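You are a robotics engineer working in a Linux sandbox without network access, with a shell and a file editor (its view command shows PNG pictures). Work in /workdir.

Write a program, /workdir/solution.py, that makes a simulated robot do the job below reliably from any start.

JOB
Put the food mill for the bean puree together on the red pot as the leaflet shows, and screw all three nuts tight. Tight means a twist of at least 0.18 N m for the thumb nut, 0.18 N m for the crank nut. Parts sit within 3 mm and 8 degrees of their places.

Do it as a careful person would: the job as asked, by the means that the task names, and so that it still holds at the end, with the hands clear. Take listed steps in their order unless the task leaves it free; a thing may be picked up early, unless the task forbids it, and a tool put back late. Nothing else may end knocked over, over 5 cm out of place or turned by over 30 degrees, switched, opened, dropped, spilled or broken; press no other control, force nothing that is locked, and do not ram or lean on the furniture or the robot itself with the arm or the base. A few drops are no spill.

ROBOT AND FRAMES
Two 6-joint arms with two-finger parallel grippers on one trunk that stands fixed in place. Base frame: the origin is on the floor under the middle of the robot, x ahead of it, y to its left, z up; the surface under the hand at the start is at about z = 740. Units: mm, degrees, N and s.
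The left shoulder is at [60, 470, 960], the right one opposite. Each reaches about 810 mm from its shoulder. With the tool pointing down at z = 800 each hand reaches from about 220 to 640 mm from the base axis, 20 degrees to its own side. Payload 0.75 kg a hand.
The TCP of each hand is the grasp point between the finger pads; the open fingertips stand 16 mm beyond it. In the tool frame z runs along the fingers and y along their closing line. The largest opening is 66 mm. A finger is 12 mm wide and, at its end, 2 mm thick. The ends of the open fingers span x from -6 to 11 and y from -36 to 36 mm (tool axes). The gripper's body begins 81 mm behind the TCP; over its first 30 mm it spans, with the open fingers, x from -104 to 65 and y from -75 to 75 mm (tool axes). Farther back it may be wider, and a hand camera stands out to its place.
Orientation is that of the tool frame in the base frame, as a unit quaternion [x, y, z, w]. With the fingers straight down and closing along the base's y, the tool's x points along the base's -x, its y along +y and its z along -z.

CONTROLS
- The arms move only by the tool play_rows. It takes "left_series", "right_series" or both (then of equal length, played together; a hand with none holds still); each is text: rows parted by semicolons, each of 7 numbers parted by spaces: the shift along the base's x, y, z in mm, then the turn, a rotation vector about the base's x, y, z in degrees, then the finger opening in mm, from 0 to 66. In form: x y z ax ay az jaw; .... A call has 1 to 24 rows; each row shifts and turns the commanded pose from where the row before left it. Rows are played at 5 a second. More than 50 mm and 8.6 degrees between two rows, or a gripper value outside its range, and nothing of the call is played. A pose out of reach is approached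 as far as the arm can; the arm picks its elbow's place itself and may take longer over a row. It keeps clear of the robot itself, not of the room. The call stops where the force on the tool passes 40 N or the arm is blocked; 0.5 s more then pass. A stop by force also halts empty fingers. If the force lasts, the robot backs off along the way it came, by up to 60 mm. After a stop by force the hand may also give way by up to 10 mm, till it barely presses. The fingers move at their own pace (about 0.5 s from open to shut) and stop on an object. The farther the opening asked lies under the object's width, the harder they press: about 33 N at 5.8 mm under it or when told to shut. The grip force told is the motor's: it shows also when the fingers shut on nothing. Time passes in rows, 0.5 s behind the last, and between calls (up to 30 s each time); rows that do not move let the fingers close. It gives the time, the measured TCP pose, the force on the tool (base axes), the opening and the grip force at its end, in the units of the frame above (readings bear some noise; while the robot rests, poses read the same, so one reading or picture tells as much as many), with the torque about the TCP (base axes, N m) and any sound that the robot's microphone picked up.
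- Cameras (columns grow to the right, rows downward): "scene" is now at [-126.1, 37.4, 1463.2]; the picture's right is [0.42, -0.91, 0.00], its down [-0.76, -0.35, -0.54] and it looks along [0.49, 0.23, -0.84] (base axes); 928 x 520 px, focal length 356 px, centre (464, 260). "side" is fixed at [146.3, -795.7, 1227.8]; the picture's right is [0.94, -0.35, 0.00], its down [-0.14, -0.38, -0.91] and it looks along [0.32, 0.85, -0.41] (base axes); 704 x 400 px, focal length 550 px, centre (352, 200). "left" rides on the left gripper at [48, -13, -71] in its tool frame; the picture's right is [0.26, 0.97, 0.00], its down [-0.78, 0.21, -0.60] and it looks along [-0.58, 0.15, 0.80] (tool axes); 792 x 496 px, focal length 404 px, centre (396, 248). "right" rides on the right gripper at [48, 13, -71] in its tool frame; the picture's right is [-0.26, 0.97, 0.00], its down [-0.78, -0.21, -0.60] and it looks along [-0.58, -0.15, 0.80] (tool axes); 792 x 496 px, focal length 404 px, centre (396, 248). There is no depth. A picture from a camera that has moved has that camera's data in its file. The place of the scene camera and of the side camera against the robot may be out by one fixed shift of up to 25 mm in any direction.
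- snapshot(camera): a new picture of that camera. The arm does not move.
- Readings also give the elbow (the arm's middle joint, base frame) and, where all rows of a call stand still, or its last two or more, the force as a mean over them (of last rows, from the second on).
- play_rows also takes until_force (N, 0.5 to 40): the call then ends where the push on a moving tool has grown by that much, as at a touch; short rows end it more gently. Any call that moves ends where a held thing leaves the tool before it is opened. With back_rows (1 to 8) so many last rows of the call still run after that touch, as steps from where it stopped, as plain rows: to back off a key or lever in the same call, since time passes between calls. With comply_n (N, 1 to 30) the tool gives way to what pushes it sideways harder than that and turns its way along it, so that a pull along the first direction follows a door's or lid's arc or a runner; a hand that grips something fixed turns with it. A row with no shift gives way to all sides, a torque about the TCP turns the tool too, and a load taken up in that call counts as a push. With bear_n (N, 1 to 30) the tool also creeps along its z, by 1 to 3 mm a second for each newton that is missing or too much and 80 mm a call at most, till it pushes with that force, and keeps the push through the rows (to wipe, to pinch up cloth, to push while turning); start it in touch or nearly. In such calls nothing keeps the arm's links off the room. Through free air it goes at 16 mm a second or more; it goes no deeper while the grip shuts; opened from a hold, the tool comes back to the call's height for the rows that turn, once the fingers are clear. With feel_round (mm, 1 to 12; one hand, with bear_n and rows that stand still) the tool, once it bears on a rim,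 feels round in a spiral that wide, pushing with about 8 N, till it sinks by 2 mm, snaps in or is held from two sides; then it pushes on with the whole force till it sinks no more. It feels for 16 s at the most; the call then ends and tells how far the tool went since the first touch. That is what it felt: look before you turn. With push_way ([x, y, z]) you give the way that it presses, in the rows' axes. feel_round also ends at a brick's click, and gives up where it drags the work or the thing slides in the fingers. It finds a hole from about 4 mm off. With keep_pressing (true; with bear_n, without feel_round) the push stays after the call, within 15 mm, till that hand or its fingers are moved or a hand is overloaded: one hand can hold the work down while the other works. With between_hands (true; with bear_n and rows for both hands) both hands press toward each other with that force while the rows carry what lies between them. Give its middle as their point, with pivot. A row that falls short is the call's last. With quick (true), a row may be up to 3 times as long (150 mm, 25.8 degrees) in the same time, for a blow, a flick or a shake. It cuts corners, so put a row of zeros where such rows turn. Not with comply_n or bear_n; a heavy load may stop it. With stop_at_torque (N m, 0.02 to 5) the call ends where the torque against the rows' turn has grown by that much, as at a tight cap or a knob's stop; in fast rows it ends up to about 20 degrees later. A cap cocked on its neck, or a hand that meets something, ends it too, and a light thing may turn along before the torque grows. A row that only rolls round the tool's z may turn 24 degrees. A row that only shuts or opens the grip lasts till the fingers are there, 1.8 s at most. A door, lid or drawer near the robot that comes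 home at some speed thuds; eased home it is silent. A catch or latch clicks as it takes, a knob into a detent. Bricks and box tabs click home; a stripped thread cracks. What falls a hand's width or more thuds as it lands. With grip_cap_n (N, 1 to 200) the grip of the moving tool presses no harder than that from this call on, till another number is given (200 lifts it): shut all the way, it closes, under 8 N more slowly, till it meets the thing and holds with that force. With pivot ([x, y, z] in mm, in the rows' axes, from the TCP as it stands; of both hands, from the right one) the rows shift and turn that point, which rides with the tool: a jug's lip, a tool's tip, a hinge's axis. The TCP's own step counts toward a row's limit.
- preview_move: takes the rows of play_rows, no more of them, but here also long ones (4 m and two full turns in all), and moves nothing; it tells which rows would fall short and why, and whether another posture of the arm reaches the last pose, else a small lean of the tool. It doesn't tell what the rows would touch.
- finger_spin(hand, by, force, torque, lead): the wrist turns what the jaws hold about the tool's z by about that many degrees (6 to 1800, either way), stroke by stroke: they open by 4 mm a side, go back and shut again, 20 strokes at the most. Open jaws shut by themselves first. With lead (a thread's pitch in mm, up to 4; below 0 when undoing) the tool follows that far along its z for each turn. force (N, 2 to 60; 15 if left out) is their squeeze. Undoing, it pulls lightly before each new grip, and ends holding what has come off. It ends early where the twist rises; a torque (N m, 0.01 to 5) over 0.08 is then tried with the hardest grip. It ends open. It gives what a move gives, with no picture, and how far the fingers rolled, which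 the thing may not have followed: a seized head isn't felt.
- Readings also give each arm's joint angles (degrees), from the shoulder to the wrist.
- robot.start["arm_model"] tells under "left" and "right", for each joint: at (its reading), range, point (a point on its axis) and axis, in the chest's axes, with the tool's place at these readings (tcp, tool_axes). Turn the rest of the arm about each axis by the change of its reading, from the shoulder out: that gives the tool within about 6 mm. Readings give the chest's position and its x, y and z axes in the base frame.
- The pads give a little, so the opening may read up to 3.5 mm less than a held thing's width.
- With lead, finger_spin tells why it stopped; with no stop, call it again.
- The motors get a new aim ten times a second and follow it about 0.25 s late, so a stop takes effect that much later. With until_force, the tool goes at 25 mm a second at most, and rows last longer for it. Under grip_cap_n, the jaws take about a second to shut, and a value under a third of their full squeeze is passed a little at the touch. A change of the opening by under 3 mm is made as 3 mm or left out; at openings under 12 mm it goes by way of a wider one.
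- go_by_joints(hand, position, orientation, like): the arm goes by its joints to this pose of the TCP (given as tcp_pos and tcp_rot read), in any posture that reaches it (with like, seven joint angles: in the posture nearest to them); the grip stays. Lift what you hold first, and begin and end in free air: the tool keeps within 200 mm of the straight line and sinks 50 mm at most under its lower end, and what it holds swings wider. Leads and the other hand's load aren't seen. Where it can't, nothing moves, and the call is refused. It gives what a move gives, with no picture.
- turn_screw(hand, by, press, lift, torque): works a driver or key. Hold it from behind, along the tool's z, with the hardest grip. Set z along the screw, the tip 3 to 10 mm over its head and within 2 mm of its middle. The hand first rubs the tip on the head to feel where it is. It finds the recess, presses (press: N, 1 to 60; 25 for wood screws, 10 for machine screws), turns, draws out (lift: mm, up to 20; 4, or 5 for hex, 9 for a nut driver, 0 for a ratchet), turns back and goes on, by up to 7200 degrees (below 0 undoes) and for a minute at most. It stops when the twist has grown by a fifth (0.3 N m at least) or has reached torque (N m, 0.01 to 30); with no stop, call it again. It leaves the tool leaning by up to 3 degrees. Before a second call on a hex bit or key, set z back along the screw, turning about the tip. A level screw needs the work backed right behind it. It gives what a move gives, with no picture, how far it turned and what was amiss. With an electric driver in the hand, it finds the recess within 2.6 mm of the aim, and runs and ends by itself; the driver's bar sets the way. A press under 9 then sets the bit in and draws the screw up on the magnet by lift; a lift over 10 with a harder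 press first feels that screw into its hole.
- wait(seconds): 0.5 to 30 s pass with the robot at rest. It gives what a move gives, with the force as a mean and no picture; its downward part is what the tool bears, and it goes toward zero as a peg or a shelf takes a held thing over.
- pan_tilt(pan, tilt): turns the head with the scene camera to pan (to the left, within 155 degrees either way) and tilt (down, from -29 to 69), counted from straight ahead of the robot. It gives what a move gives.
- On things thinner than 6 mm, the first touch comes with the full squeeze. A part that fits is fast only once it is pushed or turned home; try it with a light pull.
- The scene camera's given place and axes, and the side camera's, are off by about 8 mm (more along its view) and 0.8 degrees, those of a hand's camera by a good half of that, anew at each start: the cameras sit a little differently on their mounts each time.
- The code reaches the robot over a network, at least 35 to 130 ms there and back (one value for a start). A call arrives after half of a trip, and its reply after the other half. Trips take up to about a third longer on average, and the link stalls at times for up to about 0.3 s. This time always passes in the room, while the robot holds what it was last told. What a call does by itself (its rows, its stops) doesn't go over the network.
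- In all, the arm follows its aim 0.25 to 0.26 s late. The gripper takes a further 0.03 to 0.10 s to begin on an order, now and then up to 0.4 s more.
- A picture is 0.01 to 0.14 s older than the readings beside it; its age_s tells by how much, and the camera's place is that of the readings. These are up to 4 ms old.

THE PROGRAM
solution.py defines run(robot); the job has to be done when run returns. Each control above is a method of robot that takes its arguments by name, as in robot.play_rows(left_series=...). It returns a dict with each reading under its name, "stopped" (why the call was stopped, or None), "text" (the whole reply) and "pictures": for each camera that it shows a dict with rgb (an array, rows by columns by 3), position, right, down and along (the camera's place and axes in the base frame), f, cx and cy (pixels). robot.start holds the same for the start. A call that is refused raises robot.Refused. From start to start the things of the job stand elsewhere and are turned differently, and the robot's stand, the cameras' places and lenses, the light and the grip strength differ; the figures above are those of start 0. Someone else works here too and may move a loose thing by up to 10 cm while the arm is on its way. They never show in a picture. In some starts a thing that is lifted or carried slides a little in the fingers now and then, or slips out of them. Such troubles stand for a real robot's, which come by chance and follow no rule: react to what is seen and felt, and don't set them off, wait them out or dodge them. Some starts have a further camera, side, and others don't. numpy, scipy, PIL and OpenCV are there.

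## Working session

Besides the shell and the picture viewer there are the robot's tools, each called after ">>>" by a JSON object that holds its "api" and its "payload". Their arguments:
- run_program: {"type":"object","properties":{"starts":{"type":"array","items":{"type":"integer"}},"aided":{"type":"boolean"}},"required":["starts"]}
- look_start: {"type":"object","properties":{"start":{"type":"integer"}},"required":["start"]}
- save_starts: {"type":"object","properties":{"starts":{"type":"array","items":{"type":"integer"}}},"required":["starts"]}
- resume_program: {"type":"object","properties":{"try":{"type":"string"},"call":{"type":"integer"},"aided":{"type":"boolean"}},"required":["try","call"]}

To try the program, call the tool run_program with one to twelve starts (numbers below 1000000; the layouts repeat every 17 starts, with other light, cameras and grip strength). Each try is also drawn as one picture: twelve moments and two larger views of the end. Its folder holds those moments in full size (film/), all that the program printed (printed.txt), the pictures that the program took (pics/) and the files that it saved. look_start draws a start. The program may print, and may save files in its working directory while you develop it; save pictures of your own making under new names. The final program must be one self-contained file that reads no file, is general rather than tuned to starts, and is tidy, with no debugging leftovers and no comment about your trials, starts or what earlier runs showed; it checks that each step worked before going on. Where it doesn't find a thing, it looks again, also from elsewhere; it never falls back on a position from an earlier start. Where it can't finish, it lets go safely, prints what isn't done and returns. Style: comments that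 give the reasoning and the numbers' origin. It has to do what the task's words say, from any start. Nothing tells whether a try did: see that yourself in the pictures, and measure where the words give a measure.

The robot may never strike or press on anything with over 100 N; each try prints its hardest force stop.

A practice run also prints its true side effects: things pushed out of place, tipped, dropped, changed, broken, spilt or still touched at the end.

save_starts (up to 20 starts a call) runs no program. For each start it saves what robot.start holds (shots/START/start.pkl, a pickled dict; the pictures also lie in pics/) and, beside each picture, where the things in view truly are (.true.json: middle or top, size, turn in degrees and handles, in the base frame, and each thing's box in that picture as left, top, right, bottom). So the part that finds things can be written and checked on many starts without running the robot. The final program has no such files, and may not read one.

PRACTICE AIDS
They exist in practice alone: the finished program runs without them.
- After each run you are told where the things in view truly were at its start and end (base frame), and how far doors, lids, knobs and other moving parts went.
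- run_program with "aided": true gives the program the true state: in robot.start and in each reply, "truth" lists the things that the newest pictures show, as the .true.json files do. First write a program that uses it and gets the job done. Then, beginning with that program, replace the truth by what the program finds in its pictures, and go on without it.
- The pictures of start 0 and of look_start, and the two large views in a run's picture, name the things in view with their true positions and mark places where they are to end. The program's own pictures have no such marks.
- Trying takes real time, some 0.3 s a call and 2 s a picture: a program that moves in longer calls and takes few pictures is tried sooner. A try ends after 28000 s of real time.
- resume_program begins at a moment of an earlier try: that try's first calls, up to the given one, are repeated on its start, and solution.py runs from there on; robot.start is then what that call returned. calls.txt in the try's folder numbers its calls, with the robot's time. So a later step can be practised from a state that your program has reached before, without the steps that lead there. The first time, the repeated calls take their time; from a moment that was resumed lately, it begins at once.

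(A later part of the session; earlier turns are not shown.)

```bash
cd /workdir && cat src/g_find.py src/h_plan.py
```

```text
# ----------------------------------------------------------------------------------------
# Finding parts whose place isn't known: by their edges and colours, and by the calm round them.
# ----------------------------------------------------------------------------------------

PLATFORM = (186., 836.)                         # front edge and top of the plate under the arms
WORK_AREA = np.array([(170., -620.), (760., 820.)])            # x and y of all that arms reach
LEAFLET_AREA = WORK_AREA + [(400, 0), (200, 0)]                # it stands behind the parts

# Points on each part's surface, by their colour. The parts are looked for in this order.
MARKS = {
    POT: {'red': circle(95.5, 50, 16), 'pale': np.r_[circle(45, 6), circle(88, 60)]},
    LEAFLET: {'pale': [(x, .61 * z - 93, z) for x in (-190, -60, 60, 190) for z in (15, 120, 240)]},
    BOWL: {'dark': [(x, y, 77) for x in (-138, -115, 115, 138) for y in (-7, 7)]},
    PADDLE: {'pale': circle(40, 14, 12), 'dark': circle(10.5, 29.5)},
    SIEVE: {'pale': np.r_[circle(48, 3.5), circle(28, 3.5), circle(11, 3.5)]},
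    BAR: {'pale': [(x, 0, 10.2) for x in (-95, -70, -45, -20, 20, 45, 70, 95)]},
    CRANK: {'pale': [(x, y, 9) for x in (14, 28, 42) for y in (-5, 5)],
            'warm': [(KNOB, 0, 46.5)]},
    BUSH: {'pale': np.r_[circle(12.3, 24), circle(9.5, 41.2)]},
    CRANK_NUT: {'red': circle(6, 22.2, 4)},
    THUMB_NUT: {'dark': circle(6, 19, 4)},      # last, since any dark hole looks much like one
}


@functools.lru_cache(maxsize=None)
def surroundings(part):
    """Points on the table, about 13 mm outside the part."""
    if part is LEAFLET:
        return np.array([(x, -106, 0) for x in np.linspace(-200, 200, 7)]
                        + [(x, .61 * z - 92, z) for x in (-228, 228) for z in range(0, 150, 25)])
    rings = part.bodies
    points = np.vstack([circle(r + 13, 0, 12) + (x, y, 0) for x, y, _, r, _ in rings])
    apart = np.hypot(points[:, :1] - rings[:, 0], points[:, 1:2] - rings[:, 1]) - rings[:, 3]
    points = points[apart.min(1) > 11]
    return points[::len(points) // 16 + 1]


def grid(low, high, step):
    """Points of the plane z = 0, as an array of rows by columns by 3."""
    x, y = (np.arange(low[i], high[i] + step / 4, step) for i in (0, 1))
    return np.stack(np.meshgrid(x, y, [0.], indexing='ij'), -1)[:, :, 0]


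class Finder:
    """Maps of one picture, at about 2.5 mm a pixel, in which many poses are scored at once."""

    DIRECTIONS = 8

    def __init__(self, world, view):
        self.table, self.eye = world.table, world.eye(view)
        self.view = view.reduced(min(1., (self.eye[2, 3] - self.table) / view.f / 2))
        dx, dy = self.view.slopes
        edges = []
        for normal in circle(1, 0, 2 * self.DIRECTIONS)[:self.DIRECTIONS]:
            across = ((dx * normal[0] + dy * normal[1]) ** 2).sum(2)
            along = ((dy * normal[0] - dx * normal[1]) ** 2).sum(2)
            square = across * (across / (across + along + 1e-9)) ** 6
            edges.append(cv2.GaussianBlur(square / (square + (1.5 * FAINT_EDGE) ** 2), (0, 0), 0.7))
        # Steel and plastic are neutral and wood is warm, though hardly so in the window's glare.
        # That glare also greys black parts, so dark means darker than what is round it.
        r, g, b = cv2.GaussianBlur(self.view.rgb.astype(np.float32), (0, 0), 0.6).transpose(2, 0, 1)
        self.warmth, self.rosiness = (r - b) / (r + b + 20), (r - g) / (r + g + 20)
        red, warm = ramp(self.rosiness - .45 * self.warmth, .06, .14), ramp(self.warmth, .07, .19)
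        backdrop = cv2.morphologyEx(np.ascontiguousarray(r), cv2.MORPH_CLOSE, np.ones((25, 25)))
        dark, plain = ramp(r / (backdrop + 1), .8, .55), (1 - red) * (1 - warm)
        colours = {'red': red, 'warm': warm * (1 - red), 'dark': plain * dark,
                   'pale': plain * ramp(r / np.median(r), .35, .6) * (1 - .6 * dark),
                   'calm': 1 - np.max(edges, axis=0)}
        self.layer = {name: self.DIRECTIONS + i for i, name in enumerate(colours)}
        self.maps = np.array(edges + list(colours.values()), np.float32)
        self.cover([(x, y, PLATFORM[1]) for x in (60, PLATFORM[0]) for y in (-560, 560)])

    def cover(self, points):
        """Nothing is to be found within the convex hull of these points."""
        points = carried(inv(self.eye), points)
        if points[:, 2].min() > 20:
            self.view.block(points, 0)
        blocked = self.view.blocked > 0
        blocked[[0, -1]] = blocked[:, [0, -1]] = True
        self.maps[:, blocked] = -1

    def explain(self, part, T):
        """The part is known to be at T: no other can be found in its pixels."""
        if part is LEAFLET:
            return self.cover(carried(T, part.shape.points))
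        for x, y, _, radius, top in part.bodies:
            self.cover(carried(T, np.r_[circle(.9 * radius, 0, 12), circle(radius, top, 12)]
                               + (x, y, 0)))

    def pixels(self, points, shifts):
        """Row and column of each point after each shift."""
        back = inv(self.eye)
        seen = (carried(back, points).T[:, None].astype(np.float32)
                + (back[:3, :3] @ shifts.T)[..., None].astype(np.float32))
        zoom = self.view.f / np.maximum(seen[2], 1)
        return tuple(np.clip(seen[i] * zoom + np.float32(self.view.centre[i] + .5), 0,
                             self.maps.shape[2 - i] - 1).astype(np.int32) for i in (1, 0))

    def mean(self, layers, points, shifts):
        """The maps' mean at the points, for each shift. Covered points weigh a third."""
        values = self.maps[(layers, *self.pixels(points, shifts))]
        covered = (values < 0).sum(1)
        return (values.sum(1) + covered) / (len(points) - covered * 2 / 3 + 1e-3)

    def table_top(self):
        """The outline of the wooden table within the work area."""
        places = grid(*WORK_AREA, 4.)
        where = self.pixels([self.table * UP], places.reshape(-1, 3))
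        warmth = self.warmth[where] * (self.rosiness[where] > .03)
        wood = (warmth > .6 * np.percentile(warmth, 80)).reshape(places.shape[:2]).astype(np.uint8)
        wood = cv2.morphologyEx(wood, cv2.MORPH_OPEN, np.ones((13, 13)))       # drops its legs
        return cv2.convexHull(places[wood > 0][:, :2].astype(np.float32))

    def likeness(self, part, T, shifts, colours):
        """How well the colours at these points of the part agree, after each shift."""
        eye, score = (inv(T) @ self.eye)[:3, 3], 1.
        for colour, points in colours.items():
            points = np.array(points, float)
            points = carried(T, points[~part.shape.hides(points, eye)])
            score = score * (.2 + .8 * self.mean(self.layer[colour], points, shifts))
        return score

    def scores(self, part, T, shifts, most_points):
        """How well the part's edges and colours agree at T, moved by each of the shifts."""
        eye, seen = (inv(T) @ self.eye)[:3, 3], inv(self.eye) @ T
        points, tangents = part.shape.edges(eye)
        keep = np.flatnonzero(~part.shape.hides(points, eye))
        keep = keep[::len(keep) // most_points + 1]
        run = (self.view.project(carried(seen, points[keep] + tangents[keep]))
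               - self.view.project(carried(seen, points[keep])))
        layers = np.rint(np.arctan2(-run[:, 0], run[:, 1]) / np.pi * self.DIRECTIONS).astype(int)
        return (self.mean(layers % self.DIRECTIONS, carried(T, points[keep]), shifts)
                * self.likeness(part, T, shifts, MARKS[part]))

    def search(self, part, area, allowed=None):
        """A few likely (score, pose) pairs for the part on the table, with its x and y within
        the area and near the `allowed` outline."""
        def best_of(place, step, shifts, roughly):
            # The leaflet faces the robot.
            yaws = np.arange(-120, -60, 3) if part is LEAFLET else np.arange(0, part.period or 1, step)
            poses = [upright(place, yaw) for yaw in yaws]
            scores = np.array([self.scores(part, T, shifts, 40 if roughly else 400) for T in poses])
            turn, around = scores.argmax(0), {'calm': surroundings(part)}
            scores = scores.max(0)
            for k in np.unique(turn):
                scores[turn == k] *= self.likeness(part, poses[k], shifts[turn == k], around)
            i = np.argmax(scores)
            return float(scores[i]), shifted(poses[turn[i]], shifts[i])

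        step, found = 5 if part is BAR else 12, []
        tile = grid((-80, -80), (75, 75), 5.).reshape(-1, 3)
        for place in grid(area[0] + 80, area[1] + 79, 160.).reshape(-1, 3) + self.table * UP:
            shifts = tile[[np.all(p < area[1]) and (
                allowed is None or cv2.pointPolygonTest(allowed, tuple(p), True) > -25)
                for p in (place + tile)[:, :2]]]
            if len(shifts):
                found.append(best_of(place, step, shifts, True))
        near = grid((-4.5, -4.5), (4.5, 4.5), 1.5).reshape(-1, 3)
        return [best_of(T[:3, 3], step / 2, near, False)
                for _, T in sorted(found, key=lambda entry: -entry[0])[:3]]


# ----------------------------------------------------------------------------------------
# Choosing grasps and places: what is in reach, and what keeps the hand clear.
# ----------------------------------------------------------------------------------------

DOWN = pose(turn=(0, 180, 0))
FORK = np.array([3., 0, 2])     # where the knob lies between the fingers, in the tool's frame
REACH = 588.            # shoulder to wrist; the arm is straight at 606, and soft just before


def level(T):
    """The tool pose T, set straight down."""
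    return righted(T @ DOWN) @ DOWN


def within_reach(chain, T):
    """The tool pose T, drawn in toward the shoulder as far as it has to be."""
    wrist = T[:3, 3] - chain.hand * T[:3, 2] - chain.shoulder
    farthest = np.sqrt(max((REACH + 6) ** 2 - wrist[2] ** 2, 0))
    return shifted(T, -heading(bearing(wrist)) * max(norm(wrist[:2]) - farthest, 0))


@functools.lru_cache(maxsize=None)
def hand_points(opening):
    """Points on the outside of the gripper, in the tool's frame."""
    points = []
    for depth in np.arange(0, 97, 6.):          # the fingers widen from the tips to their slides
        back, front = max(-1.8 - .36 * depth, -25), 7.8 + .21 * depth if depth < 45 else 32
        points += [(x, side * (opening / 2 + y), FINGERTIP - depth)
                   for x in np.linspace(back, front, 2 + int(depth / 18)) for side in (1, -1)
                   for y in (0, min(2.5 + .43 * depth, 31))]
    points += [(x, y, -81) for x in np.linspace(-104, 65, 13) for y in np.linspace(-75, 75, 11)]
    points += [(x, y, -58) for x in (40, 53, 66) for y in (-28, -14, 0, 14, 28)]       # camera
    points += [(*(60 * heading(a))[:2], z) for a in range(0, 360, 45) for z in (-140, -210)]
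    return np.array(points)


def bodies_at(part, T):
    """The part's rings (x, y, inner radius, outer radius, top) in the base frame."""
    rings = part.bodies.copy()
    tops = carried(T, rings[:, [0, 1, 4]])
    rings[:, :2], rings[:, 4] = tops[:, :2], tops[:, 2]
    return rings


def gap_between(these, those):
    """The least distance between two sets of rings in plan view."""
    apart = np.hypot(these[:, :1] - those[:, 0], these[:, 1:2] - those[:, 1])
    return float((apart - these[:, 3:4] - those[:, 3]).min())


class Room:
    """What a hand must keep clear of. Hands come from above, so everything counts as solid
    from its top down."""

    def __init__(self, world, things, reserved=(), spare=0.):
        """`reserved` are further rings that have to stay free. Plans for later keep `spare` mm
        in hand, since things will then be measured a little differently."""
        self.world, self.spare = world, spare
        stands = [(*chain.shoulder[:2], 0, 75, 1000) for chain in world.chains.values()]
        self.rings = np.vstack([stands, *reserved] + [bodies_at(t.part, t.T) for t in things])

    def gaps(self, T, opening):
        """The hand's distance from each ring and from the platform. The robot itself keeps off
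        that as if the fingers were wide open."""
        points, rings = carried(T, hand_points(round(opening))), self.rings
        rings = rings[np.linalg.norm(rings[:, :2] - T[:2, 3], axis=1) < rings[:, 3] + 260]
        radius = np.hypot(points[:, :1] - rings[:, 0], points[:, 1:2] - rings[:, 1])
        aside = np.maximum(np.maximum(rings[:, 2] - radius, radius - rings[:, 3]), 0)
        above = np.maximum(points[:, 2:] - rings[:, 4], 0)
        widest = carried(T, hand_points(round(Arm.OPEN)))
        platform = np.hypot(*np.maximum(widest[:, ::2] - PLATFORM, 0).T).min()
        return np.r_[np.hypot(aside, above).min(0), platform]

    def gap_round(self, part, T):
        """How far the part, standing at T, is from the others in plan view."""
        own = bodies_at(part, T)
        return min(gap_between(own, self.rings), (own[:, 0] - own[:, 3]).min() - PLATFORM[0])

    def cost(self, hand, T, opening, least_gap=5.):
        """How awkward the tool pose is; infinite if it is out of reach or too tight."""
        chain = self.world.chains[hand]
        if chain.stretch(T) >= REACH - 2 * self.spare:
            return np.inf
        q = self.world.joints_for(hand, T)
        play = np.minimum(q - chain.limits[:, 0], chain.limits[:, 1] - q)
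        if q[4] < 14 or abs(q[3]) > 140 or np.any(play < (8, 1.5, 8, 8, 8, 8)):
            return np.inf
        gaps = self.gaps(T, opening)
        if gaps.min() < least_gap + self.spare:
            return np.inf
        return (float(np.sum(np.maximum(24 - gaps, 0) ** 2)) / 20 + (abs(q[3]) + abs(q[5])) / 40
                + max(25 - q[4], 0) / 2 + max(chain.stretch(T) - 540, 0) ** 2 / 250)

    def cost_of_grasp(self, hand, part, T, grasp):
        """The same for a grasp of the part at T. Far out, the hand has to draw in as it rises,
        so the part needs room on that side till it is over the mill's studs."""
        cost = grasp.cost + self.cost(hand, T @ grasp.G, grasp.grip.opening)
        if cost < np.inf:
            raised = shifted(T @ grasp.G, UP * (BOWL_SEAT + BOWL.height))
            drawn = (within_reach(self.world.chains[hand], raised) - raised)[:3, 3]
            if drawn.any() and self.gap_round(part, shifted(T, drawn)) < 6:
                return np.inf
        return cost


class Grasp:
    """A tool pose `G` in a part's frame: turned by `yaw`, tilted about the closing line so as
    to reach farther, and leaning across it so as to keep clear of something."""

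    def __init__(self, grip, yaw, tilt=0., lean=0.):
        self.grip, self.yaw, self.tilt, self.lean = grip, yaw, tilt, lean
        R = upright((0, 0, 0), yaw) @ pose(turn=(0, -tilt, 0)) @ pose(turn=(lean, 0, 0)) @ DOWN
        corners = [(x, y * (grip.opening / 2 + 2.5), FINGERTIP)
                   for x in (-1.8, 7.8) for y in (1, -1)]
        lowest = carried(R, corners)[:, 2].min()
        self.G = shifted(R, grip.place - np.r_[carried(R, grip.pad)[:2], lowest])
        self.cost = abs(tilt) / 3 + abs(lean)

    @property
    def held(self):
        """The part's pose in the tool's frame: the flat pads square it up when they close."""
        return inv(Grasp(self.grip, self.yaw, self.tilt).G)


@functools.lru_cache(maxsize=None)
def grasps(part, for_fitting):
    """Parts are fitted with the tool upright; they are only carried over with a tilt."""
    found = []
    for grip in part.grips:
        if grip.for_fitting or not for_fitting:
            tilts = (0,) if for_fitting else (0, 10, 20, 28, 35, 40, 44, 48, -10, -20, -28)
            leans = (0, 8, -8) if part in (BAR, CRANK) and grip.for_fitting else (0,)
            found += [Grasp(grip, yaw, tilt, lean)
                      for tilt in tilts for yaw in grip.yaws for lean in leans]
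    return found


def turns(part):
    """The turns about its axis after which the part is the same as before."""
    return range(0, 360, part.period or 15)


def best_turn(room, part, seat, held, opening, rolls=(-180, 180)):
    """The cost and the pose of the part for the handiest way to lay it on its seat, with the
    wrist's roll within the given range."""
    chain, choices = room.world.chains['left'], []
    for turn in turns(part):
        T = seat @ upright((0, 0, 0), turn)
        handy = rolls[0] < chain.sense * chain.joints(T @ inv(held))[5] < rolls[1]
        choices.append((room.cost('left', T @ inv(held), opening, 0) if handy else np.inf, T))
    return min(choices, key=lambda choice: choice[0])


def crank_side(world, T):
    """Of the two ways along the bar of a mill at T, the one toward the right shoulder."""
    toward = bearing(world.chains['right'].shoulder - T[:3, 3])
    return toward + wrap(yaw_of(T) - toward, 180)


def mill_at(world, T):
    """The rings of the whole mill on a pot at T."""
    T = upright(T[:3, 3], crank_side(world, T))
    parts = [(BOWL, 0), (PADDLE, 0), (CRANK, 0), (THUMB_NUT, STUD), (THUMB_NUT, -STUD)]
    return np.vstack([bodies_at(POT, T)] + [bodies_at(part, T @ pose((x, 0, SEAT[part])))
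                                            for part, x in parts])


def fork_round_knob(room, crank):
    """The cost and the pose for the right hand to reach in from the side, its camera on top
    and its fingers either side of the crank's knob. The left hand needs the room above."""
    knob, choices = carried(crank, (KNOB, 0, 37)), []
    for aside in range(-45, 46, 5):
        for pitch in (15, 20):
            R = (upright((0, 0, 0), yaw_of(crank) + 180 + aside) @ pose(turn=(0, 90 + pitch, 0))
                 @ upright((0, 0, 0), 180))
            T = shifted(R, knob - carried(R, FORK))
            choices.append((room.cost('right', T, 30, 2) + abs(aside) / 6 + pitch / 5, T))
    return min(choices, key=lambda choice: choice[0])


def fitting_grasp(room, part, T, seat):
    """The left hand's best grasp of the part at T for laying it on its seat, or None."""
    best, least = None, np.inf
    for grasp in grasps(part, True):
        cost = room.cost_of_grasp('left', part, T, grasp)
        if cost < least and part.period and seat is not None:
            cost += best_turn(room, part, seat, grasp.held, grasp.grip.opening)[0]
        if cost < least:
            best, least = grasp, cost
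    return best


def carrying_grasps(room, hand, part, T):
    """The hand's possible grasps of the part at T: the best for each grip and tilt."""
    best = {}
    for grasp in grasps(part, False):
        key = (id(grasp.grip), grasp.tilt)
        cost = room.cost_of_grasp(hand, part, T, grasp)
        if cost < best.get(key, (np.inf,))[0]:
            best[key] = (cost, grasp)
    return sorted(best.values(), key=lambda choice: choice[0])


UPRIGHT, TILTED, RIGHT_HAND = 0, 1, 2           # a part's ways to be taken, the handiest first


def can_take(room, way, part, T, seat=None):
    if way == UPRIGHT:
        return fitting_grasp(room, part, T, seat) is not None
    return any(room.cost_of_grasp('left' if way == TILTED else 'right', part, T, grasp) < np.inf
               for grasp in grasps(part, False))


def plan_carry(room, hand, part, T, spots, suits):
    """A grasp at T and a pose on one of the (ranked) spots that `suits`, or None."""
    choices, best, least = carrying_grasps(room, hand, part, T), None, np.inf
    shoulder = room.world.chains[hand].shoulder
    for spot_cost, spot in spots:
        # The part turns with the arm's waist, and the wrist can add to that.
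        swing = bearing(spot - shoulder) - bearing(T[:3, 3] - shoulder)
        for grasp_cost, grasp in choices:
            for turn in (0, 25, -25, 50, -50, 90, -90):
                if spot_cost + grasp_cost >= least:
                    break
                there = upright(spot, yaw_of(T) + swing + turn)
                there = there @ pose(-grasp.grip.place * (1, 1, 0))
                if room.gap_round(part, there) < 10:
                    continue
                cost = spot_cost + grasp_cost + room.cost_of_grasp(hand, part, there, grasp)
                if cost < least and suits(there):
                    best, least = (grasp, there), cost
                    break
    return best
```

```bash
cd /workdir && cat src/i_hands.py
```

```text
# ----------------------------------------------------------------------------------------
# Keeping track of the things with the cameras.
# ----------------------------------------------------------------------------------------

# How well a pose is known before a picture is taken: mm along x, y, z, then degrees.
JUST_FOUND = (30, 30, .2, .1, .1, 7)
JUST_SET_DOWN = (2.5, 2.5, .2, .1, .1, 4)
NUDGED = (9, 9, 2, .5, .5, 8)
SEATED = (1.5, 1.5, .4, .5, .5, 2)              # the mill's parts have 1 to 3 mm of play
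ASKEW = (4, 4, 5, 5, 5, 8)
PUSHED = (3, 3, .3, .5, .5, 4)
SHOVED = (18, 18, .3, .5, .5, 10)
JUST_GRIPPED = (1.2, .3, .8, .7, 2, 1)
SLID_IN_GRIP = (5, 1, 5, 4, 9, 5)
NEAR_FIT = np.diag([1, 1, 1, .1, .1, 2.])       # the covariance for fitting once more

GOOD_FIT = 0.42         # share of an outline on edges: 0.5 to 0.9 if true, 0.2 by chance
SURE_FIT = 0.75         # an outline that is two pixels off stays under this
GOOD_FIND = 0.12        # that share times the Finder's score, which is 0.3 or more if true
EXPECTED = 0.35         # stands in for the Finder's score where a thing is thought to be

COVERS = {PADDLE: SIEVE, BAR: BUSH}             # in the mill, the first hides the second

# Convex hulls round a finger, its root and its slide, in the tool's frame with y from the pad.
FINGER_HULLS = (
    [(7.8, 0, 16.2), (-1.8, 0, 16.2), (7.8, 2.5, 16.2), (-24, 6, -45), (-24, 29, -45),
     (20.5, 29, -45), (20.5, 4, -45)],
    [(18, 3, -28), (18, 24, -26), (31, 4, -46), (31, 32, -46), (-24, 6, -45), (-24, 32, -45)],
    [(x, y, z) for x, z in ((-24, -46), (15, -52), (15, -62)) for y in (0, 38)])


class Watch:
    def __init__(self, robot):
        self.robot, self.world = robot, World(robot.start)
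        self.left, self.right = (Arm(robot, self.world, hand) for hand in ('left', 'right'))
        self.left.other, self.right.other = self.right, self.left
        self.standing = []                      # the Things on the table and in the mill
        self.mill = []                          # of these, the pot and what is seated on it
        self.held = {'left': None, 'right': None}
        self.fingers = {hand: self.world.assume(Thing(None, hand), np.eye(4), [.1] * 6)
                        for hand in self.held}
        self.refuted = []                       # where a close look didn't bear out a find
        self.head_view = self.table_top = None

    def room(self, *without, reserved=(), spare=0.):
        things = [thing for thing in self.standing if thing not in without]
        return Room(self.world, things, reserved, spare)

    def loose(self, part):
        return [thing for thing in self.standing if thing.part is part and thing not in self.mill]

    def in_mill(self, part):
        return [thing for thing in self.mill if thing.part is part]

    def missing(self):
        known = [thing.part for thing in [*self.standing, *self.held.values()] if thing]
        return [part for part in MARKS
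                for _ in range((2 if part is THUMB_NUT else 1) - known.count(part))]

    def on_table(self, rings):
        """Whether they stand on it, with 15 mm to spare for what the head camera may be out."""
        return all(cv2.pointPolygonTest(self.table_top, (x, y), True) > min(radius, 70) + 15
                   for x, y, _, radius, _ in rings)

    def stand(self, part, T, sigma, rise=0.):
        self.standing.append(self.world.assume(Thing(part, rise=rise), righted(T), sigma))
        return self.standing[-1]

    def look(self, arm):
        """A hand camera's picture, with the fingers marked as covering it."""
        view, fingers = arm.look(), self.fingers[arm.hand]
        for thing in list(self.world.things):
            if thing not in (*self.standing, *self.held.values(), *self.fingers.values()):
                self.world.forget(thing)
        if arm.width > 60 and len(fingers.fits) < 6:            # they tell where the camera sits
            shape, (guess, covariance) = finger_shape(arm.width), self.world.expect(view, fingers)
            fit = Fit(view, shape, guess, covariance)
            if fit.support < .9:                # from this near, a far guess looks quite different
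                fit = max(fit, Fit(view, shape, fit.T, covariance), key=lambda f: f.support)
            if fit.support > GOOD_FIT:
                self.world.learn(fingers, fit)
        for hull in FINGER_HULLS:
            for side in (1, -1):
                points = (np.array(hull) + (0, arm.width / 2, 0)) * (1, side, 1)
                view.block(carried(inv(self.world.mount(arm.hand)), points), 3)
        return view

    def covering(self, view, thing):
        """The other things that may hide some of this one, as the camera sees them."""
        if thing.hand:
            return []
        others = [other for other in self.standing
                  if other is not thing and norm(other.place - thing.place) < 300]
        others += [self.held[view.camera]] if self.held.get(view.camera) else []
        return [(other.shape, self.world.seen_from(view, other)) for other in others]

    def fit(self, view, thing):
        return Fit(view, thing.shape, *self.world.expect(view, thing), self.covering(view, thing))

    def measure(self, view, thing, least_shown=0.12, fit=None):
        """Learn from the picture and tell True if it shows the thing about where it is thought
        to be. Tell False if it shows that the thing isn't there, None if it leaves that open."""
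        fit = fit or self.fit(view, thing)
        trace(self, view, thing, fit, fit.support > GOOD_FIT and fit.shown > least_shown)
        if fit.support > GOOD_FIT and fit.shown > least_shown:
            self.world.learn(thing, fit)
            return True
        return False if fit.support < .28 and fit.shown > .3 else None

    def confirm(self, view, thing, sigma):
        """Measure the thing, and allow that it has moved by `sigma` if that fits clearly better."""
        fit = self.fit(view, thing)
        if fit.support < SURE_FIT:
            moved = self.world.suppose(Thing(thing.part, thing.hand, thing.rise), thing.T, sigma)
            other = Fit(view, thing.shape, *self.world.expect(view, moved),
                        self.covering(view, thing))
            if other.support > max(fit.support, GOOD_FIT) + .06 and other.shown > .7 * fit.shown:
                note('  moved', thing.part.name, fit.support, other.support, change_between(fit.T, other.T))
                self.world.assume(thing, thing.T, sigma)
                fit = other
        return self.measure(view, thing, fit=fit)

    def measure_others(self, view, without):
        """Whatever else is in plain view helps to calibrate the arm."""
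        for thing in self.standing:
            T = self.world.seen_from(view, thing)
            if (thing is not without and thing not in self.mill[2:] and thing.part is not LEAFLET
                    and 80 < T[2, 3] and norm(T[:3, 3]) < 420
                    and view.is_open(view.project(T[:3, 3]))):
                self.measure(view, thing, least_shown=0.6)

    def measure_mill(self, view, sigma=None):
        """Measure the mill's parts. After a touch, `sigma` says how far the bowl may have gone.
        The rest rides on it, and the pot keeps to its middle."""
        base, covered = self.mill[:2][-1], [COVERS.get(thing.part) for thing in self.mill]
        before = base.T
        if sigma:
            self.world.assume(base, righted(before), sigma)
        answers = [self.confirm(view, base, SHOVED) if sigma else self.measure(view, base)]
        moved = base.T @ inv(before)
        for thing in self.mill:
            if thing is base:
                continue
            if sigma and thing.part is POT:
                self.world.assume(thing, upright(base.place, yaw_of(thing.T)), SEATED[:5] + sigma[5:])
            elif sigma:
                self.world.assume(thing, righted(moved @ thing.T), SEATED)
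            if thing.part not in covered:       # of the pot, little but its handles may show
                answers.append(self.measure(view, thing, 0.08 if thing.part is POT else 0.12))
        note('seen', answers)
        if answers[0] is False and True not in answers:
            raise Trouble('the %s is not where it was' % base.part.name)

    def finder(self, view, without=None):
        finder = Finder(self.world, view)
        for thing in self.standing + (self.refuted if view is self.head_view else []):
            if thing is not without:
                finder.explain(thing.part, thing.T)
        return finder

    def fit_anew(self, view, part, T):
        """Fit the part to the picture near T, wherever the robot's calibration would put it."""
        guess = self.world.suppose(Thing(part, rise=0.), righted(T), JUST_FOUND)
        (seen, covariance), others = self.world.expect(view, guess), self.covering(view, guess)
        covariance[:2] = covariance[:, :2] = 0
        covariance[[0, 1], [0, 1]] = 5. ** 2    # the step of the Finder's grid
        fit = Fit(view, part.shape, seen, covariance, others)
        if fit.support < .65:
            fit = max(fit, Fit(view, part.shape, fit.T, covariance, others), key=lambda f: f.support)
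        if part in (POT, PADDLE) and fit.support > GOOD_FIT - .1:
            fit = Fit(view, part.shape, best_yaw(view, part, fit.T, others), NEAR_FIT, others)
        return fit

    def locate(self, view, finder, part, area, former=None):
        """Search the area for the part and tell its Thing, or None. That is the `former` one
        if it hasn't moved; otherwise the former is struck off."""
        self.standing = [thing for thing in self.standing if thing is not former]
        candidates = finder.search(part, area, None if part is LEAFLET else self.table_top)
        if former:
            candidates.insert(0, (EXPECTED, self.world.eye(view) @ self.fit(view, former).T))
        fit, most = None, GOOD_FIND
        for score, T in candidates:
            if score > most:
                other = self.fit_anew(view, part, T)
                worth = score * other.support * min(1.5 * other.shown, 1)
                if other.support > GOOD_FIT + .06 and worth > most:
                    fit, most = other, worth
        if fit is None:
            return None
        thing = None
        if former:
            seen, covariance = self.world.expect(view, former)
            off = yaw_of(inv(seen) @ fit.T)
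            same = fit.T @ upright((0, 0, 0), wrap(off, part.period or 1e-3) - off)
            change = change_between(seen, same)
            if change @ np.linalg.solve(covariance + np.eye(6), change) < 30:
                thing = former
                fit = Fit(view, part.shape, same, NEAR_FIT, self.covering(view, former))
                self.standing.append(former)
        thing = thing or self.stand(part, self.world.eye(view) @ fit.T, JUST_FOUND)
        trace(self, view, thing, fit, True)
        self.world.learn(thing, fit)
        if thing is not former: note('found', part.name, 'worth', most, thing.place, yaw_of(thing.T), former and former.place)
        return thing

    def find_missing(self, view):
        if not self.missing():
            return
        finder = self.finder(view)
        for part in self.missing():
            thing = self.locate(view, finder, part, LEAFLET_AREA if part is LEAFLET else WORK_AREA)
            if thing:
                finder.explain(part, thing.T)

    def watch_table(self):
        """Check with the head camera that the loose things are still where they were, and search
        for those that aren't. What isn't found elsewhere is left for a close look to settle."""
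        view = View('scene', self.robot.snapshot(camera='scene')['pictures']['scene'])
        self.head_view, self.table_top = view, Finder(self.world, view).table_top()
        for thing in list(self.standing):
            if thing.rise == 0 and thing not in self.mill and thing.part is not LEAFLET:
                fit = self.fit(view, thing)
                if fit.shown > .6 and fit.support < GOOD_FIT:
                    note('doubt', thing.part.name, fit.support, thing.place)
                    if not self.locate(view, self.finder(view, thing), thing.part, WORK_AREA, thing):
                        self.standing.append(thing)
                elif fit.support > GOOD_FIT and not thing.fits:
                    self.world.learn(thing, fit)
        self.find_missing(view)


# ----------------------------------------------------------------------------------------
# Going about the table, picking things up and setting them down.
# ----------------------------------------------------------------------------------------

class Workbench(Watch):
    def __init__(self, robot):
        super().__init__(robot)
        self.taken_from = None                  # the pose that the held part had

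    def lowest(self, arm, T):
        """Height of the lowest point of the hand and of what it holds, with the tool at T."""
        points, held = hand_points(round(arm.jaw)), self.held[arm.hand]
        if held:
            rings = held.part.bodies
            points = np.vstack([points] + [carried(held.T, rings[:, :3] * (1, 1, 0) + np.outer(
                rings[:, 3], heading(a))) for a in range(0, 360, 90)])
        return carried(T, points)[:, 2].min()

    def overhead(self, arm, T):
        """T, raised till hand and load pass over every part; the paddle is the tallest."""
        top = max([self.world.table + PADDLE.height] + [
            thing.place[2] + thing.part.height for thing in self.standing if thing.rise != 0])
        return within_reach(arm.chain, shifted(T, UP * max(top + 22 - self.lowest(arm, T), 0)))

    def rise(self, arm, rest=0):
        """Straight up, out of whatever stands round the hand."""
        start, end = arm.tool, self.overhead(arm, arm.tool)
        height = end[2, 3] - start[2, 3]
        if height > 8:
            steps = np.unique(np.minimum(np.cumsum([3, 7, 14] + [24] * 12), height))
            arm.follow([self.world.joints_for(arm.hand, within_reach(
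                arm.chain, shifted(start, UP * step))) for step in steps], rest)

    def travel(self, arm, T, speed=40.):
        """Up, over and down to T."""
        if norm((T - arm.tool)[:2, 3]) > 25 or norm(change_between(arm.tool, T)[3:]) > 20:
            self.rise(arm)
            over = self.overhead(arm, T)
            if over[2, 3] < T[2, 3] + 5:
                return arm.swing(T, speed)
            arm.swing(over, speed, rest=1)
        arm.glide(T, speed=20.)

    def park(self, arm):
        """Out of the other arm's way and out of the head camera's view of the table."""
        angle = 35 if arm is self.left else -10                # the table ends farther to the left
        place = arm.chain.shoulder + 250 * heading(angle) + 30 * UP
        if norm(arm.tool[:3, 3] - place) > 30:
            self.travel(arm, upright(place, angle) @ DOWN)

    def viewpoint(self, arm, tool, place, distance):
        """The tool, turned as in `tool`, where its camera sees `place` clear of the fingers."""
        slant = np.interp(distance, (240, 330), (25, 32)) * RAD    # large things need the middle
        direction = np.array([-np.sin(slant), 0, np.cos(slant)])
        spot = self.world.mount(arm.hand)[:3, 3] * (1, 0, 1) + distance * direction
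        return self.overhead(arm, shifted(tool, place - carried(tool, spot)))

    def view_mill(self, sigma, tool=None):
        """Measure the mill from above, with the fingers open and empty. Tells the picture."""
        arm, tool = self.left, level(self.left.tool) if tool is None else tool
        middle = self.mill[0].place + UP * max(SEAT.get(self.mill[-1].part, 0), 60)
        self.travel(arm, self.viewpoint(arm, tool, middle, 260))
        view = self.look(arm)
        self.measure_mill(view, sigma)
        return view

    def survey(self):
        """With both arms out of the way, the head camera sees the whole table."""
        self.park(self.left)
        self.park(self.right)
        if self.head_view is None:
            self.robot.pan_tilt(pan=14, tilt=52)                # at the middle of the work area
        self.watch_table()

    def sweep(self, part):
        """Search with the hands' cameras, which see what is hidden from the head."""
        for arm in (self.left, self.right):
            inward = -np.sign(arm.chain.shoulder[1])
            for radius, angle in ((230, 55), (230, 25), (230, -5), (400, 0), (400, 28), (400, 55)):
                if part in self.missing():
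                    place = arm.chain.shoulder + radius * heading(inward * angle) + 80 * UP
                    self.travel(arm, upright(place, inward * angle) @ pose(turn=(0, 15, 0)) @ DOWN)
                    self.find_missing(self.look(arm))
            self.park(arm)

    def require(self, part):
        """Look over the table, and tell the loose Thing of this kind that is handiest."""
        self.survey()
        if not self.loose(part):
            self.sweep(part)
        if not self.loose(part):
            raise Trouble('the %s is not found standing on the table' % part.name)
        return min(self.loose(part), key=lambda thing: (
            thing.rise == 0, norm(thing.place - self.left.chain.shoulder)))

    def inspect(self, arm, thing, tool):
        """Look at the thing from above with the tool turned as in `tool`. Tell its Thing, which
        is a new one if it has been moved, or None if it isn't near."""
        part = thing.part
        middle = carried(thing.T, np.r_[part.bodies[:, :2].mean(0), part.height / 2])
        self.park(self.right if arm is self.left else self.left)
        self.travel(arm, self.viewpoint(arm, tool, middle, 330 if part in (POT, BOWL, BAR) else 240))
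        view = self.look(arm)
        if thing.rise is None:                  # it lies in the mill, but not as it should
            if self.confirm(view, thing, ASKEW):
                return thing
            return self.standing.remove(thing)
        # Someone may have moved it by up to 100 mm.
        area = thing.place[:2] + np.array([[-125], [125]])
        found = self.locate(view, self.finder(view, thing), part, area, thing)
        if found is None:
            note('refuted', part.name, thing.place)
            return self.refuted.append(thing)
        self.measure_others(view, found)
        self.table_top = Finder(self.world, self.head_view).table_top()    # better calibrated now
        return found

    def reach_round(self, arm, thing, grasp):
        """Bring the open fingers down to the grasp, looking twice on the way. Tells whether the
        thing is there."""
        def above(height):
            return within_reach(arm.chain, shifted(thing.T @ grasp.G, UP * height))

        self.travel(arm, above(45))
        if not self.confirm(self.look(arm), thing, NUDGED):
            return False
        arm.jaw = grasp.grip.opening
        arm.glide(above(18), PAD, speed=10.)
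        arm.settle(above(18), PAD, within=1.6, tries=3)
        arm.glide(above(5), PAD)
        if self.measure(self.look(arm), thing) is False:
            return False
        arm.glide(above(0), PAD, speed=2.5, touching=True)
        # If the hand stays high, it may be touching the table: then don't press on.
        arm.settle(above(max(arm.error(above(0), PAD)[2], 0)), PAD, within=1.2, tries=2)
        return True

    def close_in(self, arm, thing, grasp):
        """Shut the fingers on the thing. Tells the tool's offset from the grasp, or None, with
        the hand open and raised, if the thing isn't there."""
        if self.reach_round(arm, thing, grasp):
            offset = change_between(thing.T @ grasp.G, arm.tool)[:3] * (1, 0, 1)
            arm.grip(0)
            note('gripped', thing.part.name, arm.width, offset)
            if grasp.grip.agrees(arm.width):
                return offset
        self.withdraw(arm, grasp.grip.opening)
        self.world.assume(thing, thing.T, NUDGED)
        return None

    def withdraw(self, arm, opening):
        """Open no wider than there is room for, and go up."""
        arm.grip(opening)
        self.rise(arm)
        arm.jaw = arm.OPEN

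    def pick(self, arm, thing, grasp):
        """Take the thing up. Tells False, with the hand empty, if it isn't where it was."""
        offset = self.close_in(arm, thing, grasp)
        if offset is None:
            return False
        if thing.rise == 0:
            self.taken_from = thing.T
        self.standing.remove(thing)
        self.held[arm.hand] = self.world.assume(Thing(thing.part, arm.hand),
                                                shifted(grasp.held, -offset), JUST_GRIPPED)
        self.rise(arm, rest=2)
        self.check_grip(arm, self.look(arm))
        return True

    def holds(self, arm):
        held = self.held[arm.hand]
        return held is not None and any(grip.agrees(arm.width) for grip in held.part.grips)

    def check_grip(self, arm, view):
        """Measure how the part lies in the fingers now."""
        held = self.held[arm.hand]
        note('  in hand was', inv(held.T)[:3, 3], rotvec(inv(held.T @ DOWN)[:3, :3]))
        self.world.assume(held, held.T, JUST_GRIPPED)
        if not (self.holds(arm) and self.confirm(view, held, SLID_IN_GRIP)):
            raise Trouble('the %s is not seen in the fingers' % held.part.name)
        return held

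    def let_go(self, arm, sigma, rise=0.):
        held, self.held[arm.hand] = self.held[arm.hand], None
        thing = self.stand(held.part, arm.tool @ held.T, sigma, rise)
        self.withdraw(arm, arm.width + 18)
        return thing

    def set_down(self, arm, there, by_sight=True):
        """Put the held part on the table, pressing a little so that it surely stands."""
        held = self.held[arm.hand]
        self.travel(arm, shifted(there, UP * 20) @ inv(held.T), speed=30.)
        if by_sight:
            self.check_grip(arm, self.look(arm))
        arm.glide(shifted(there, UP * 6) @ inv(held.T), held.place)
        arm.glide(shifted(there, UP * -3.5) @ inv(held.T), held.place, speed=2., touching=True)
        note('set down', (arm.tool @ held.T - there)[2, 3])
        self.let_go(arm, JUST_SET_DOWN if by_sight else NUDGED)
```

```bash
cd /workdir && cat src/j_drag.py src/k_fetch.py
```

```text
# ----------------------------------------------------------------------------------------
# Drawing the pot to where the hands can work on it. It is too heavy to lift, so it slides.
# ----------------------------------------------------------------------------------------

def work_cost(world, T, spare):
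    """How awkward a mill at T is to work on. The left hand must stand upright over both studs,
    and the right one must reach the knob from the crank's side. `spare` mm are left in hand."""
    left, right = (world.chains[hand].shoulder for hand in ('left', 'right'))
    along = crank_side(world, T)
    stud = max(norm((T[:3, 3] + side * STUD * heading(along) - left)[:2]) for side in (1, -1))
    to_right = right - T[:3, 3] - KNOB * heading(along)
    knob, aside = norm(to_right[:2]), abs(wrap(bearing(to_right) - along))
    if stud > 562 - spare or knob > 748 - spare or aside > 55 - spare / 2:
        return np.inf
    return max(stud - 530, 0) / 6 + max(knob - 710, 0) / 8


def slide(A, B, count):
    """Poses on the way from A to B: the middle goes straight while the yaw turns evenly."""
    return [upright(A[:3, 3] + share * (B - A)[:3, 3],
                    yaw_of(A) + share * wrap(yaw_of(B) - yaw_of(A)))
            for share in np.linspace(0, 1, count + 1)[1:]]


class Dragging(Workbench):
    IN_THE_WAY, SHUT_IN = 7., 6.                # costs, in which 30 mm of sliding count 1

    def hindrances(self, pot, site):
        """The rings that the pot sweeps on its way to the site and that the mill takes there,
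        and what each other thing costs. It is in the way if the pot would meet it, and shut in
        if no hand could lift it from beside the mill."""
        def outline(T, other):                  # the bowl's handles pass over all but the tall
            tall = other.height > BOWL_SEAT + 55 and len(self.mill) > 1
            return mill_at(self.world, T) if tall else bodies_at(POT, T)

        way, mill, costs = slide(pot.T, site, 4), mill_at(self.world, site), {}
        for thing in self.standing:
            part, rings = thing.part, bodies_at(thing.part, thing.T)
            if thing is pot or thing in self.mill:
                continue
            now, *later = (gap_between(rings, outline(T, part)) for T in (pot.T, *way))
            met = min(later) < min(now - .1, 14)
            if part is LEAFLET:
                met |= site is not pot.T and gap_between(rings, mill) < 14
                costs[thing] = np.inf if met else 0.
                continue
            beside = bodies_at(POT, site) if part is BOWL else mill         # the bowl goes first
            room = Room(self.world, self.loose(LEAFLET), [beside], spare=2.)
            gap = gap_between(rings, beside)
            costs[thing] = np.clip(40 - gap, 0, 45) / 15
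            if met:
                costs[thing] = self.IN_THE_WAY
            elif gap < 8 or gap < 90 and not any(can_take(room, way, part, thing.T)
                                                 for way in (TILTED, RIGHT_HAND)):
                costs[thing] = self.SHUT_IN
        return np.vstack([mill] + [bodies_at(POT, T) for T in way]), costs

    def best_site(self, pot, freeing=None):
        """Where the pot had best stand: near, little turned, and with little to clear away. For
        `freeing` a thing that the mill shuts in, it need not be a place to work at."""
        sites, bare = [], Room(self.world, self.loose(LEAFLET))
        for place in grid((280, -60), (680, 460), 12.).reshape(-1, 3) + self.world.table * UP:
            far = norm(place - pot.place)
            for turn in range(-75, 76, 15) if len(self.mill) < 2 else (0,):
                T = upright(place, yaw_of(pot.T) + turn)
                cost = work_cost(self.world, T, 12)
                if freeing:
                    gap = gap_between(bodies_at(freeing.part, freeing.T), mill_at(self.world, T))
                    cost = min(cost, 8) if gap > 20 and 20 < far < 130 else np.inf
                if cost < np.inf and self.on_table([(*place[:2], 0, 84, 0)]):
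                    sites.append((cost + far / 30 + abs(turn) / 5, T))
        best, least = None, np.inf
        for cost, T in sorted(sites, key=lambda site: site[0]):
            if cost < least:
                costs = self.hindrances(pot, T)[1]
                cost += sum(costs.values()) if costs.get(freeing, 0) < self.SHUT_IN else np.inf
            if cost < least and self.drawing_grasp(*self.by_top(pot, T), bare):
                best, least = T, cost
        if best is None:
            raise Trouble('no better place is found for the pot')
        return best

    def by_top(self, pot, site):
        """What to take hold of in order to draw the pot to the site, and where that goes."""
        top = self.mill[1] if len(self.mill) > 1 else pot
        return top, site @ inv(pot.T) @ top.T

    def drawing_grasp(self, thing, site, room):
        """The pot or bowl trails the fingers, so they take its rim on the side that leads."""
        (grip, angles), shift = HOLDS[thing.part], (site - thing.T)[:3, 3]
        best, least = None, np.inf
        for around in angles:
            for yaw in grip.yaws:
                grasp = Grasp(grip, yaw)
                grasp.G = upright((0, 0, 0), around) @ grasp.G
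                astray = wrap(bearing(shift) - yaw_of(thing.T) - around - 90)
                cost = abs(astray) / 3 * ramp(norm(shift), 0, 10) + sum(
                    room.cost('left', T @ grasp.G, grip.opening)
                    for T in (thing.T, *slide(thing.T, site, 2)))
                rolls = [self.left.chain.joints(T @ grasp.G)[5] for T in (thing.T, site)]
                if cost < least and abs(rolls[1] - rolls[0]) < 150:
                    best, least = grasp, cost
        return best

    def drag(self, thing, site):
        """Take hold of the pot, the bowl or the crank, and slide that to the site."""
        arm, grasp = self.left, self.drawing_grasp(thing, site, self.room(thing, *self.mill))
        if grasp is None:
            raise Trouble('no way is found to take hold of the %s' % thing.part.name)
        self.park(self.right)
        if self.close_in(arm, thing, grasp) is None:
            return
        start, G = thing.T, inv(thing.T) @ arm.tool
        count = int(max(norm((site - start)[:3, 3]) / 5, abs(yaw_of(inv(start) @ site)))) + 1
        arm.follow([self.world.joints_for('left', T @ G) for T in slide(start, site, count)], 2,
                   touching=True)
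        arm.haul(site @ G, within=1.5)
        note('dragged', arm.error(site @ G))
        moved = righted(arm.tool @ inv(G)) @ inv(start)
        for rider in self.mill if thing.part is BOWL else [thing]:
            T = moved @ rider.T
            if rider.part is POT and rider is not thing:        # the bowl turns freely in it
                T = upright(T[:3, 3], yaw_of(rider.T))
            self.world.assume(rider, T, (8, 8, .2, .1, .1, 8))
        self.withdraw(arm, grasp.grip.opening + 6)

    def square_bowl(self):
        """Screwing may drag the bowl round on the pot: turn it back. Looking along the bar, the
        camera sees both handles of the pot."""
        pot, bowl = self.mill[:2]
        outward = bearing(bowl.place - self.left.chain.shoulder)
        tool = upright((0, 0, 0), outward + wrap(yaw_of(bowl.T) - outward, 180)) @ DOWN
        for _ in range(4):
            self.view_mill(PUSHED, tool)
            askew = wrap(yaw_of(bowl.T) - yaw_of(pot.T), 180)
            note('bowl askew', askew)
            if abs(askew) < 3.5:
                return
            self.drag(bowl, bowl.T @ upright((0, 0, 0), -askew))
        raise Trouble('the bowl stays askew on the pot')

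    def square_crank(self, ahead, within):
        """Turn the crank till it is so many degrees ahead of the bar. It turns freely with the
        paddle, so it is looked for all round."""
        (paddle,), (crank,), bowl = self.in_mill(PADDLE), self.in_mill(CRANK), self.mill[1]
        for _ in range(6):
            view = self.view_mill(PUSHED)
            seen = self.world.seen_from(view, crank)
            T = crank.T @ inv(seen) @ best_yaw(view, CRANK, seen, self.covering(view, crank))
            self.world.assume(paddle, upright(paddle.place, yaw_of(T)), SEATED)
            if not self.measure(view, self.world.assume(crank, righted(T), SEATED)):
                raise Trouble('the crank is not seen on the shaft')
            askew = wrap(yaw_of(crank.T) - crank_side(self.world, bowl.T) - ahead)
            note('crank askew', askew)
            if abs(askew) < within:
                return
            self.drag(crank, crank.T @ upright((0, 0, 0), -np.clip(askew, -60, 60)))
        raise Trouble('the crank does not come to lie along the bar')


# ----------------------------------------------------------------------------------------
# Bringing each part into the left hand. Only that hand can stand upright over the mill, so
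# what it can't take upright is first put down nearer to it, by either hand.
# ----------------------------------------------------------------------------------------

# From the left shoulder in plan view, how far away a part should stand at most to be taken in
# each way.
FARTHEST = {UPRIGHT: 565, TILTED: 680, RIGHT_HAND: np.inf}


class Fetching(Dragging):
    def spots(self, room, thing, arm, way):
        """Free places on the table for this arm to put the thing, each with a cost, best first.
        The left arm keeps off the strip that the right one needs for handing over."""
        places = grid(*WORK_AREA, 14.).reshape(-1, 3) + self.world.table * UP
        left, right, far = (np.hypot(*(places - point)[:, :2].T) for point in (
            self.left.chain.shoulder, self.right.chain.shoulder, thing.place))
        rings, radius = room.rings, 60 if thing.part in (SIEVE, PADDLE) else 15
        gap = (np.hypot(places[:, :1] - rings[:, 0], places[:, 1:2] - rings[:, 1])
               - rings[:, 3]).min(1) - radius
        cost = np.maximum(50 - gap, 0) / 2 + np.maximum(left - FARTHEST[way] + 40, 0) / 8
        if arm is self.right:
            own, cost = right, cost + np.maximum(right - 540, 0) / 12 + far / 300
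        else:
            own, cost = left, cost + np.maximum(800 - right, 0) / 12 + far / 80
        cost += np.maximum(280 - own, 0) / 4
        free = (gap > 10) & (own > 200) & (own < 725)
        free &= left < FARTHEST[way] + 45 * (arm is self.left)
        return [(cost[i], places[i]) for i in np.argsort(cost)
                if free[i] and self.on_table([(*places[i, :2], 0, radius, 0)])]

    def plan_move(self, thing, options, without=(), reserved=(), seat=None):
        """The arm, the grasp and the new pose for putting the thing off the `reserved` rings.
        The first of the `options` that works is used: an arm, and how the thing is taken next."""
        room = self.room(thing, *without)
        later = self.room(thing, *without, reserved=reserved, spare=3.)
        for arm, way in options:
            def suits(there):
                return (self.on_table(bodies_at(thing.part, there))
                        and later.gap_round(thing.part, there) > 10
                        and can_take(later, way, thing.part, there, seat))

            carry = plan_carry(room, arm.hand, thing.part, thing.T,
                               self.spots(later, thing, arm, way), suits)
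            if carry:
                return (arm, *carry)
        return None

    def plan(self, thing, seat, *without):
        """The same for a part that is due; the pose is None if it can go straight to its seat."""
        if thing.rise is None:                  # the hand goes where it went to lay it there
            without, seat = self.mill, None
        room = self.room(thing, *without)
        grasp = fitting_grasp(room, thing.part, thing.T, seat)
        if grasp:
            return self.left, grasp, None
        options = [(self.left, UPRIGHT), (self.right, UPRIGHT)]
        if not can_take(room, TILTED, thing.part, thing.T):
            options.append((self.right, TILTED))
        # Farther out still, the hand tilts so much that it can only bring the part a bit nearer.
        options += [(arm, way) for arm, way in ((self.left, TILTED), (self.right, RIGHT_HAND))
                    if norm((thing.place - arm.chain.shoulder)[:2]) > FARTHEST[TILTED]]
        return self.plan_move(thing, options, without, seat=seat)

    def take(self, thing, planner, plan):
        """Have a close look at the thing and plan anew. Then take it, and put it down again if
        the plan says so."""
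        arm, grasp, _ = plan
        looking = Grasp(grasp.grip, grasp.yaw, min(grasp.tilt, 28))    # more straightens the wrist
        thing = self.inspect(arm, thing, thing.T @ looking.G)
        plan = thing and planner(thing)
        note('plan', thing and thing.part.name, plan and (plan[0].hand, plan[1].yaw, plan[1].tilt, plan[1].lean, plan[2] is not None and plan[2][:2, 3].round()))
        if plan and plan[0] is arm and self.pick(arm, thing, plan[1]) and plan[2] is not None:
            self.set_down(arm, plan[2])

    def clear_away(self, thing, reserved):
        """Put the thing somewhere off the reserved rings. Tells False if there is no way."""
        def planner(thing):
            options = [(arm, way) for way in FARTHEST for arm in (self.left, self.right)]
            return self.plan_move(thing, options, reserved=reserved)

        note('blocker', thing.part.name)
        plan = planner(thing)
        if plan:
            self.take(thing, planner, plan)
        return plan is not None

    def movable(self, without):
        """The other loose parts, the nearest first."""
        return sorted((thing for thing in self.standing if thing is not without
                       and thing.part.grips and thing not in self.mill),
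                      key=lambda thing: norm(thing.place - without.place))

    def rake(self, bar):
        """Near the platform the hand has no room to straddle the bar. Reach behind it with both
        fingers, tilted away from the platform, and draw it out. Tells False if there is no way."""
        arm, side = self.left, np.sign(bar.T[0, 1])
        out = side * bar.T[:3, 1] * np.clip(PLATFORM[0] + 100 - bar.place[0], 25, 80)
        swept = np.vstack([bodies_at(BAR, shifted(bar.T, share * out)) for share in (.3, .7, 1)])
        for other in self.movable(bar):
            if gap_between(bodies_at(other.part, other.T), swept) < 10:
                return self.clear_away(other, swept + (0, 0, 0, 30, 0))
        behind, room = Grip((0, -side * 29, 3), Arm.OPEN, spare=0), self.room(bar)
        costs = {grasp: grasp.cost + room.cost('left', bar.T @ grasp.G, Arm.OPEN) for grasp in (
            Grasp(behind, yaw + skew, tilt) for yaw in (90, 270) for skew in (0, 6, -6)
            for tilt in (15, 25, 35, -15, -25, -35))}
        grasp = min(costs, key=costs.get)
        note('plan', 'rake', out, grasp.yaw, grasp.tilt, costs[grasp])
        if costs[grasp] == np.inf or room.gap_round(BAR, shifted(bar.T, out)) < 5:
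            return False
        if self.inspect(arm, bar, bar.T @ grasp.G) is bar and self.reach_round(arm, bar, grasp):
            start, gap = arm.tool, out / norm(out) * 8      # between the fingers and the bar
            arm.glide(shifted(start, out + gap), PAD, speed=4., touching=True)
            arm.glide(shifted(start, out + 3 * UP), PAD, touching=True)
            self.world.assume(bar, shifted(bar.T, out), NUDGED)
        self.withdraw(arm, Arm.OPEN)
        return True

    def draw_pot(self, pot, site):
        """Clear one thing away from the site or from the way there, or else draw the pot there.
        Tells True if there was nothing left to do."""
        reserved, costs = self.hindrances(pot, site)
        blockers = [thing for thing in costs if costs[thing] >= self.SHUT_IN]
        note('site', 'pot at', pot.place[:2], yaw_of(pot.T), 'to', site[:2, 3], yaw_of(site), [b.part.name for b in blockers])
        if any(self.clear_away(thing, reserved + (0, 0, 0, 15, 0)) for thing in blockers):
            return False
        if site is pot.T:
            return True
        if self.IN_THE_WAY in costs.values():
            raise Trouble('the way of the pot can not be cleared')
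        self.drag(*self.by_top(pot, site))
        return False

    def place_pot(self):
        """Have the pot stand where the mill can be built on it, with room round it."""
        arm = self.left
        for _ in range(16):
            if self.mill:
                self.view_mill(PUSHED)
                pot = self.mill[0]
            else:
                pot = self.require(POT)
                facing = upright((0, 0, 0), bearing(pot.place - arm.chain.shoulder)) @ DOWN
                pot = self.inspect(arm, pot, facing)
            if pot and self.draw_pot(pot, pot.T if work_cost(self.world, pot.T, 0) < np.inf
                                     else self.best_site(pot)):
                self.mill = self.mill or [pot]
                return
        raise Trouble('the pot could not be brought within reach')

    def free_from_mill(self, thing):
        """Draw the mill away from a thing that stands too near to it. If it can't be worked on
        there, put the thing aside and bring the mill back."""
        pot = self.mill[0]
        home = mill_at(self.world, pot.T)
        self.draw_pot(pot, self.best_site(pot, thing))
        self.view_mill(PUSHED)
        if work_cost(self.world, pot.T, 0) == np.inf:
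            self.clear_away(thing, home + (0, 0, 0, 40, 0))
            self.place_pot()

    def make_room(self, thing, seat):
        """Move what is in the way of taking the thing or of handing it over: the loose part or
        the mill that alone is to blame, or else the nearest."""
        others = self.movable(thing)
        for other in others:
            plan = self.plan(thing, seat, other)
            if plan:
                places = [thing.place] + ([] if plan[2] is None else [plan[2][:3, 3]])
                if self.clear_away(other, [(x, y, 0, 100, 0) for x, y, _ in places]):
                    return
        if thing.part is BAR and thing.place[0] < PLATFORM[0] + 90 and self.rake(thing):
            return
        by_mill = self.mill and thing.rise == 0 and gap_between(
            bodies_at(thing.part, thing.T), mill_at(self.world, self.mill[0].T)) < 90
        if not (by_mill and self.plan(thing, seat, *self.mill)):
            for other in others:
                if (norm(other.place - thing.place) < 160
                        and self.clear_away(other, [(*thing.place[:2], 0, 160, 0)])):
                    return
        if not by_mill:
            raise Trouble('no way is found to take up the %s' % thing.part.name)
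        self.free_from_mill(thing)

    def fetch(self, part, seat):
        """Get the part into the left hand, upright and turned so that it can go on the seat."""
        for _ in range(10):
            thing = self.require(part)
            plan = self.plan(thing, seat)
            if plan:
                self.take(thing, lambda thing: self.plan(thing, seat), plan)
            else:
                self.make_room(thing, seat)
            if self.held['left']:
                return
        raise Trouble('the %s could not be taken up' % part.name)
```

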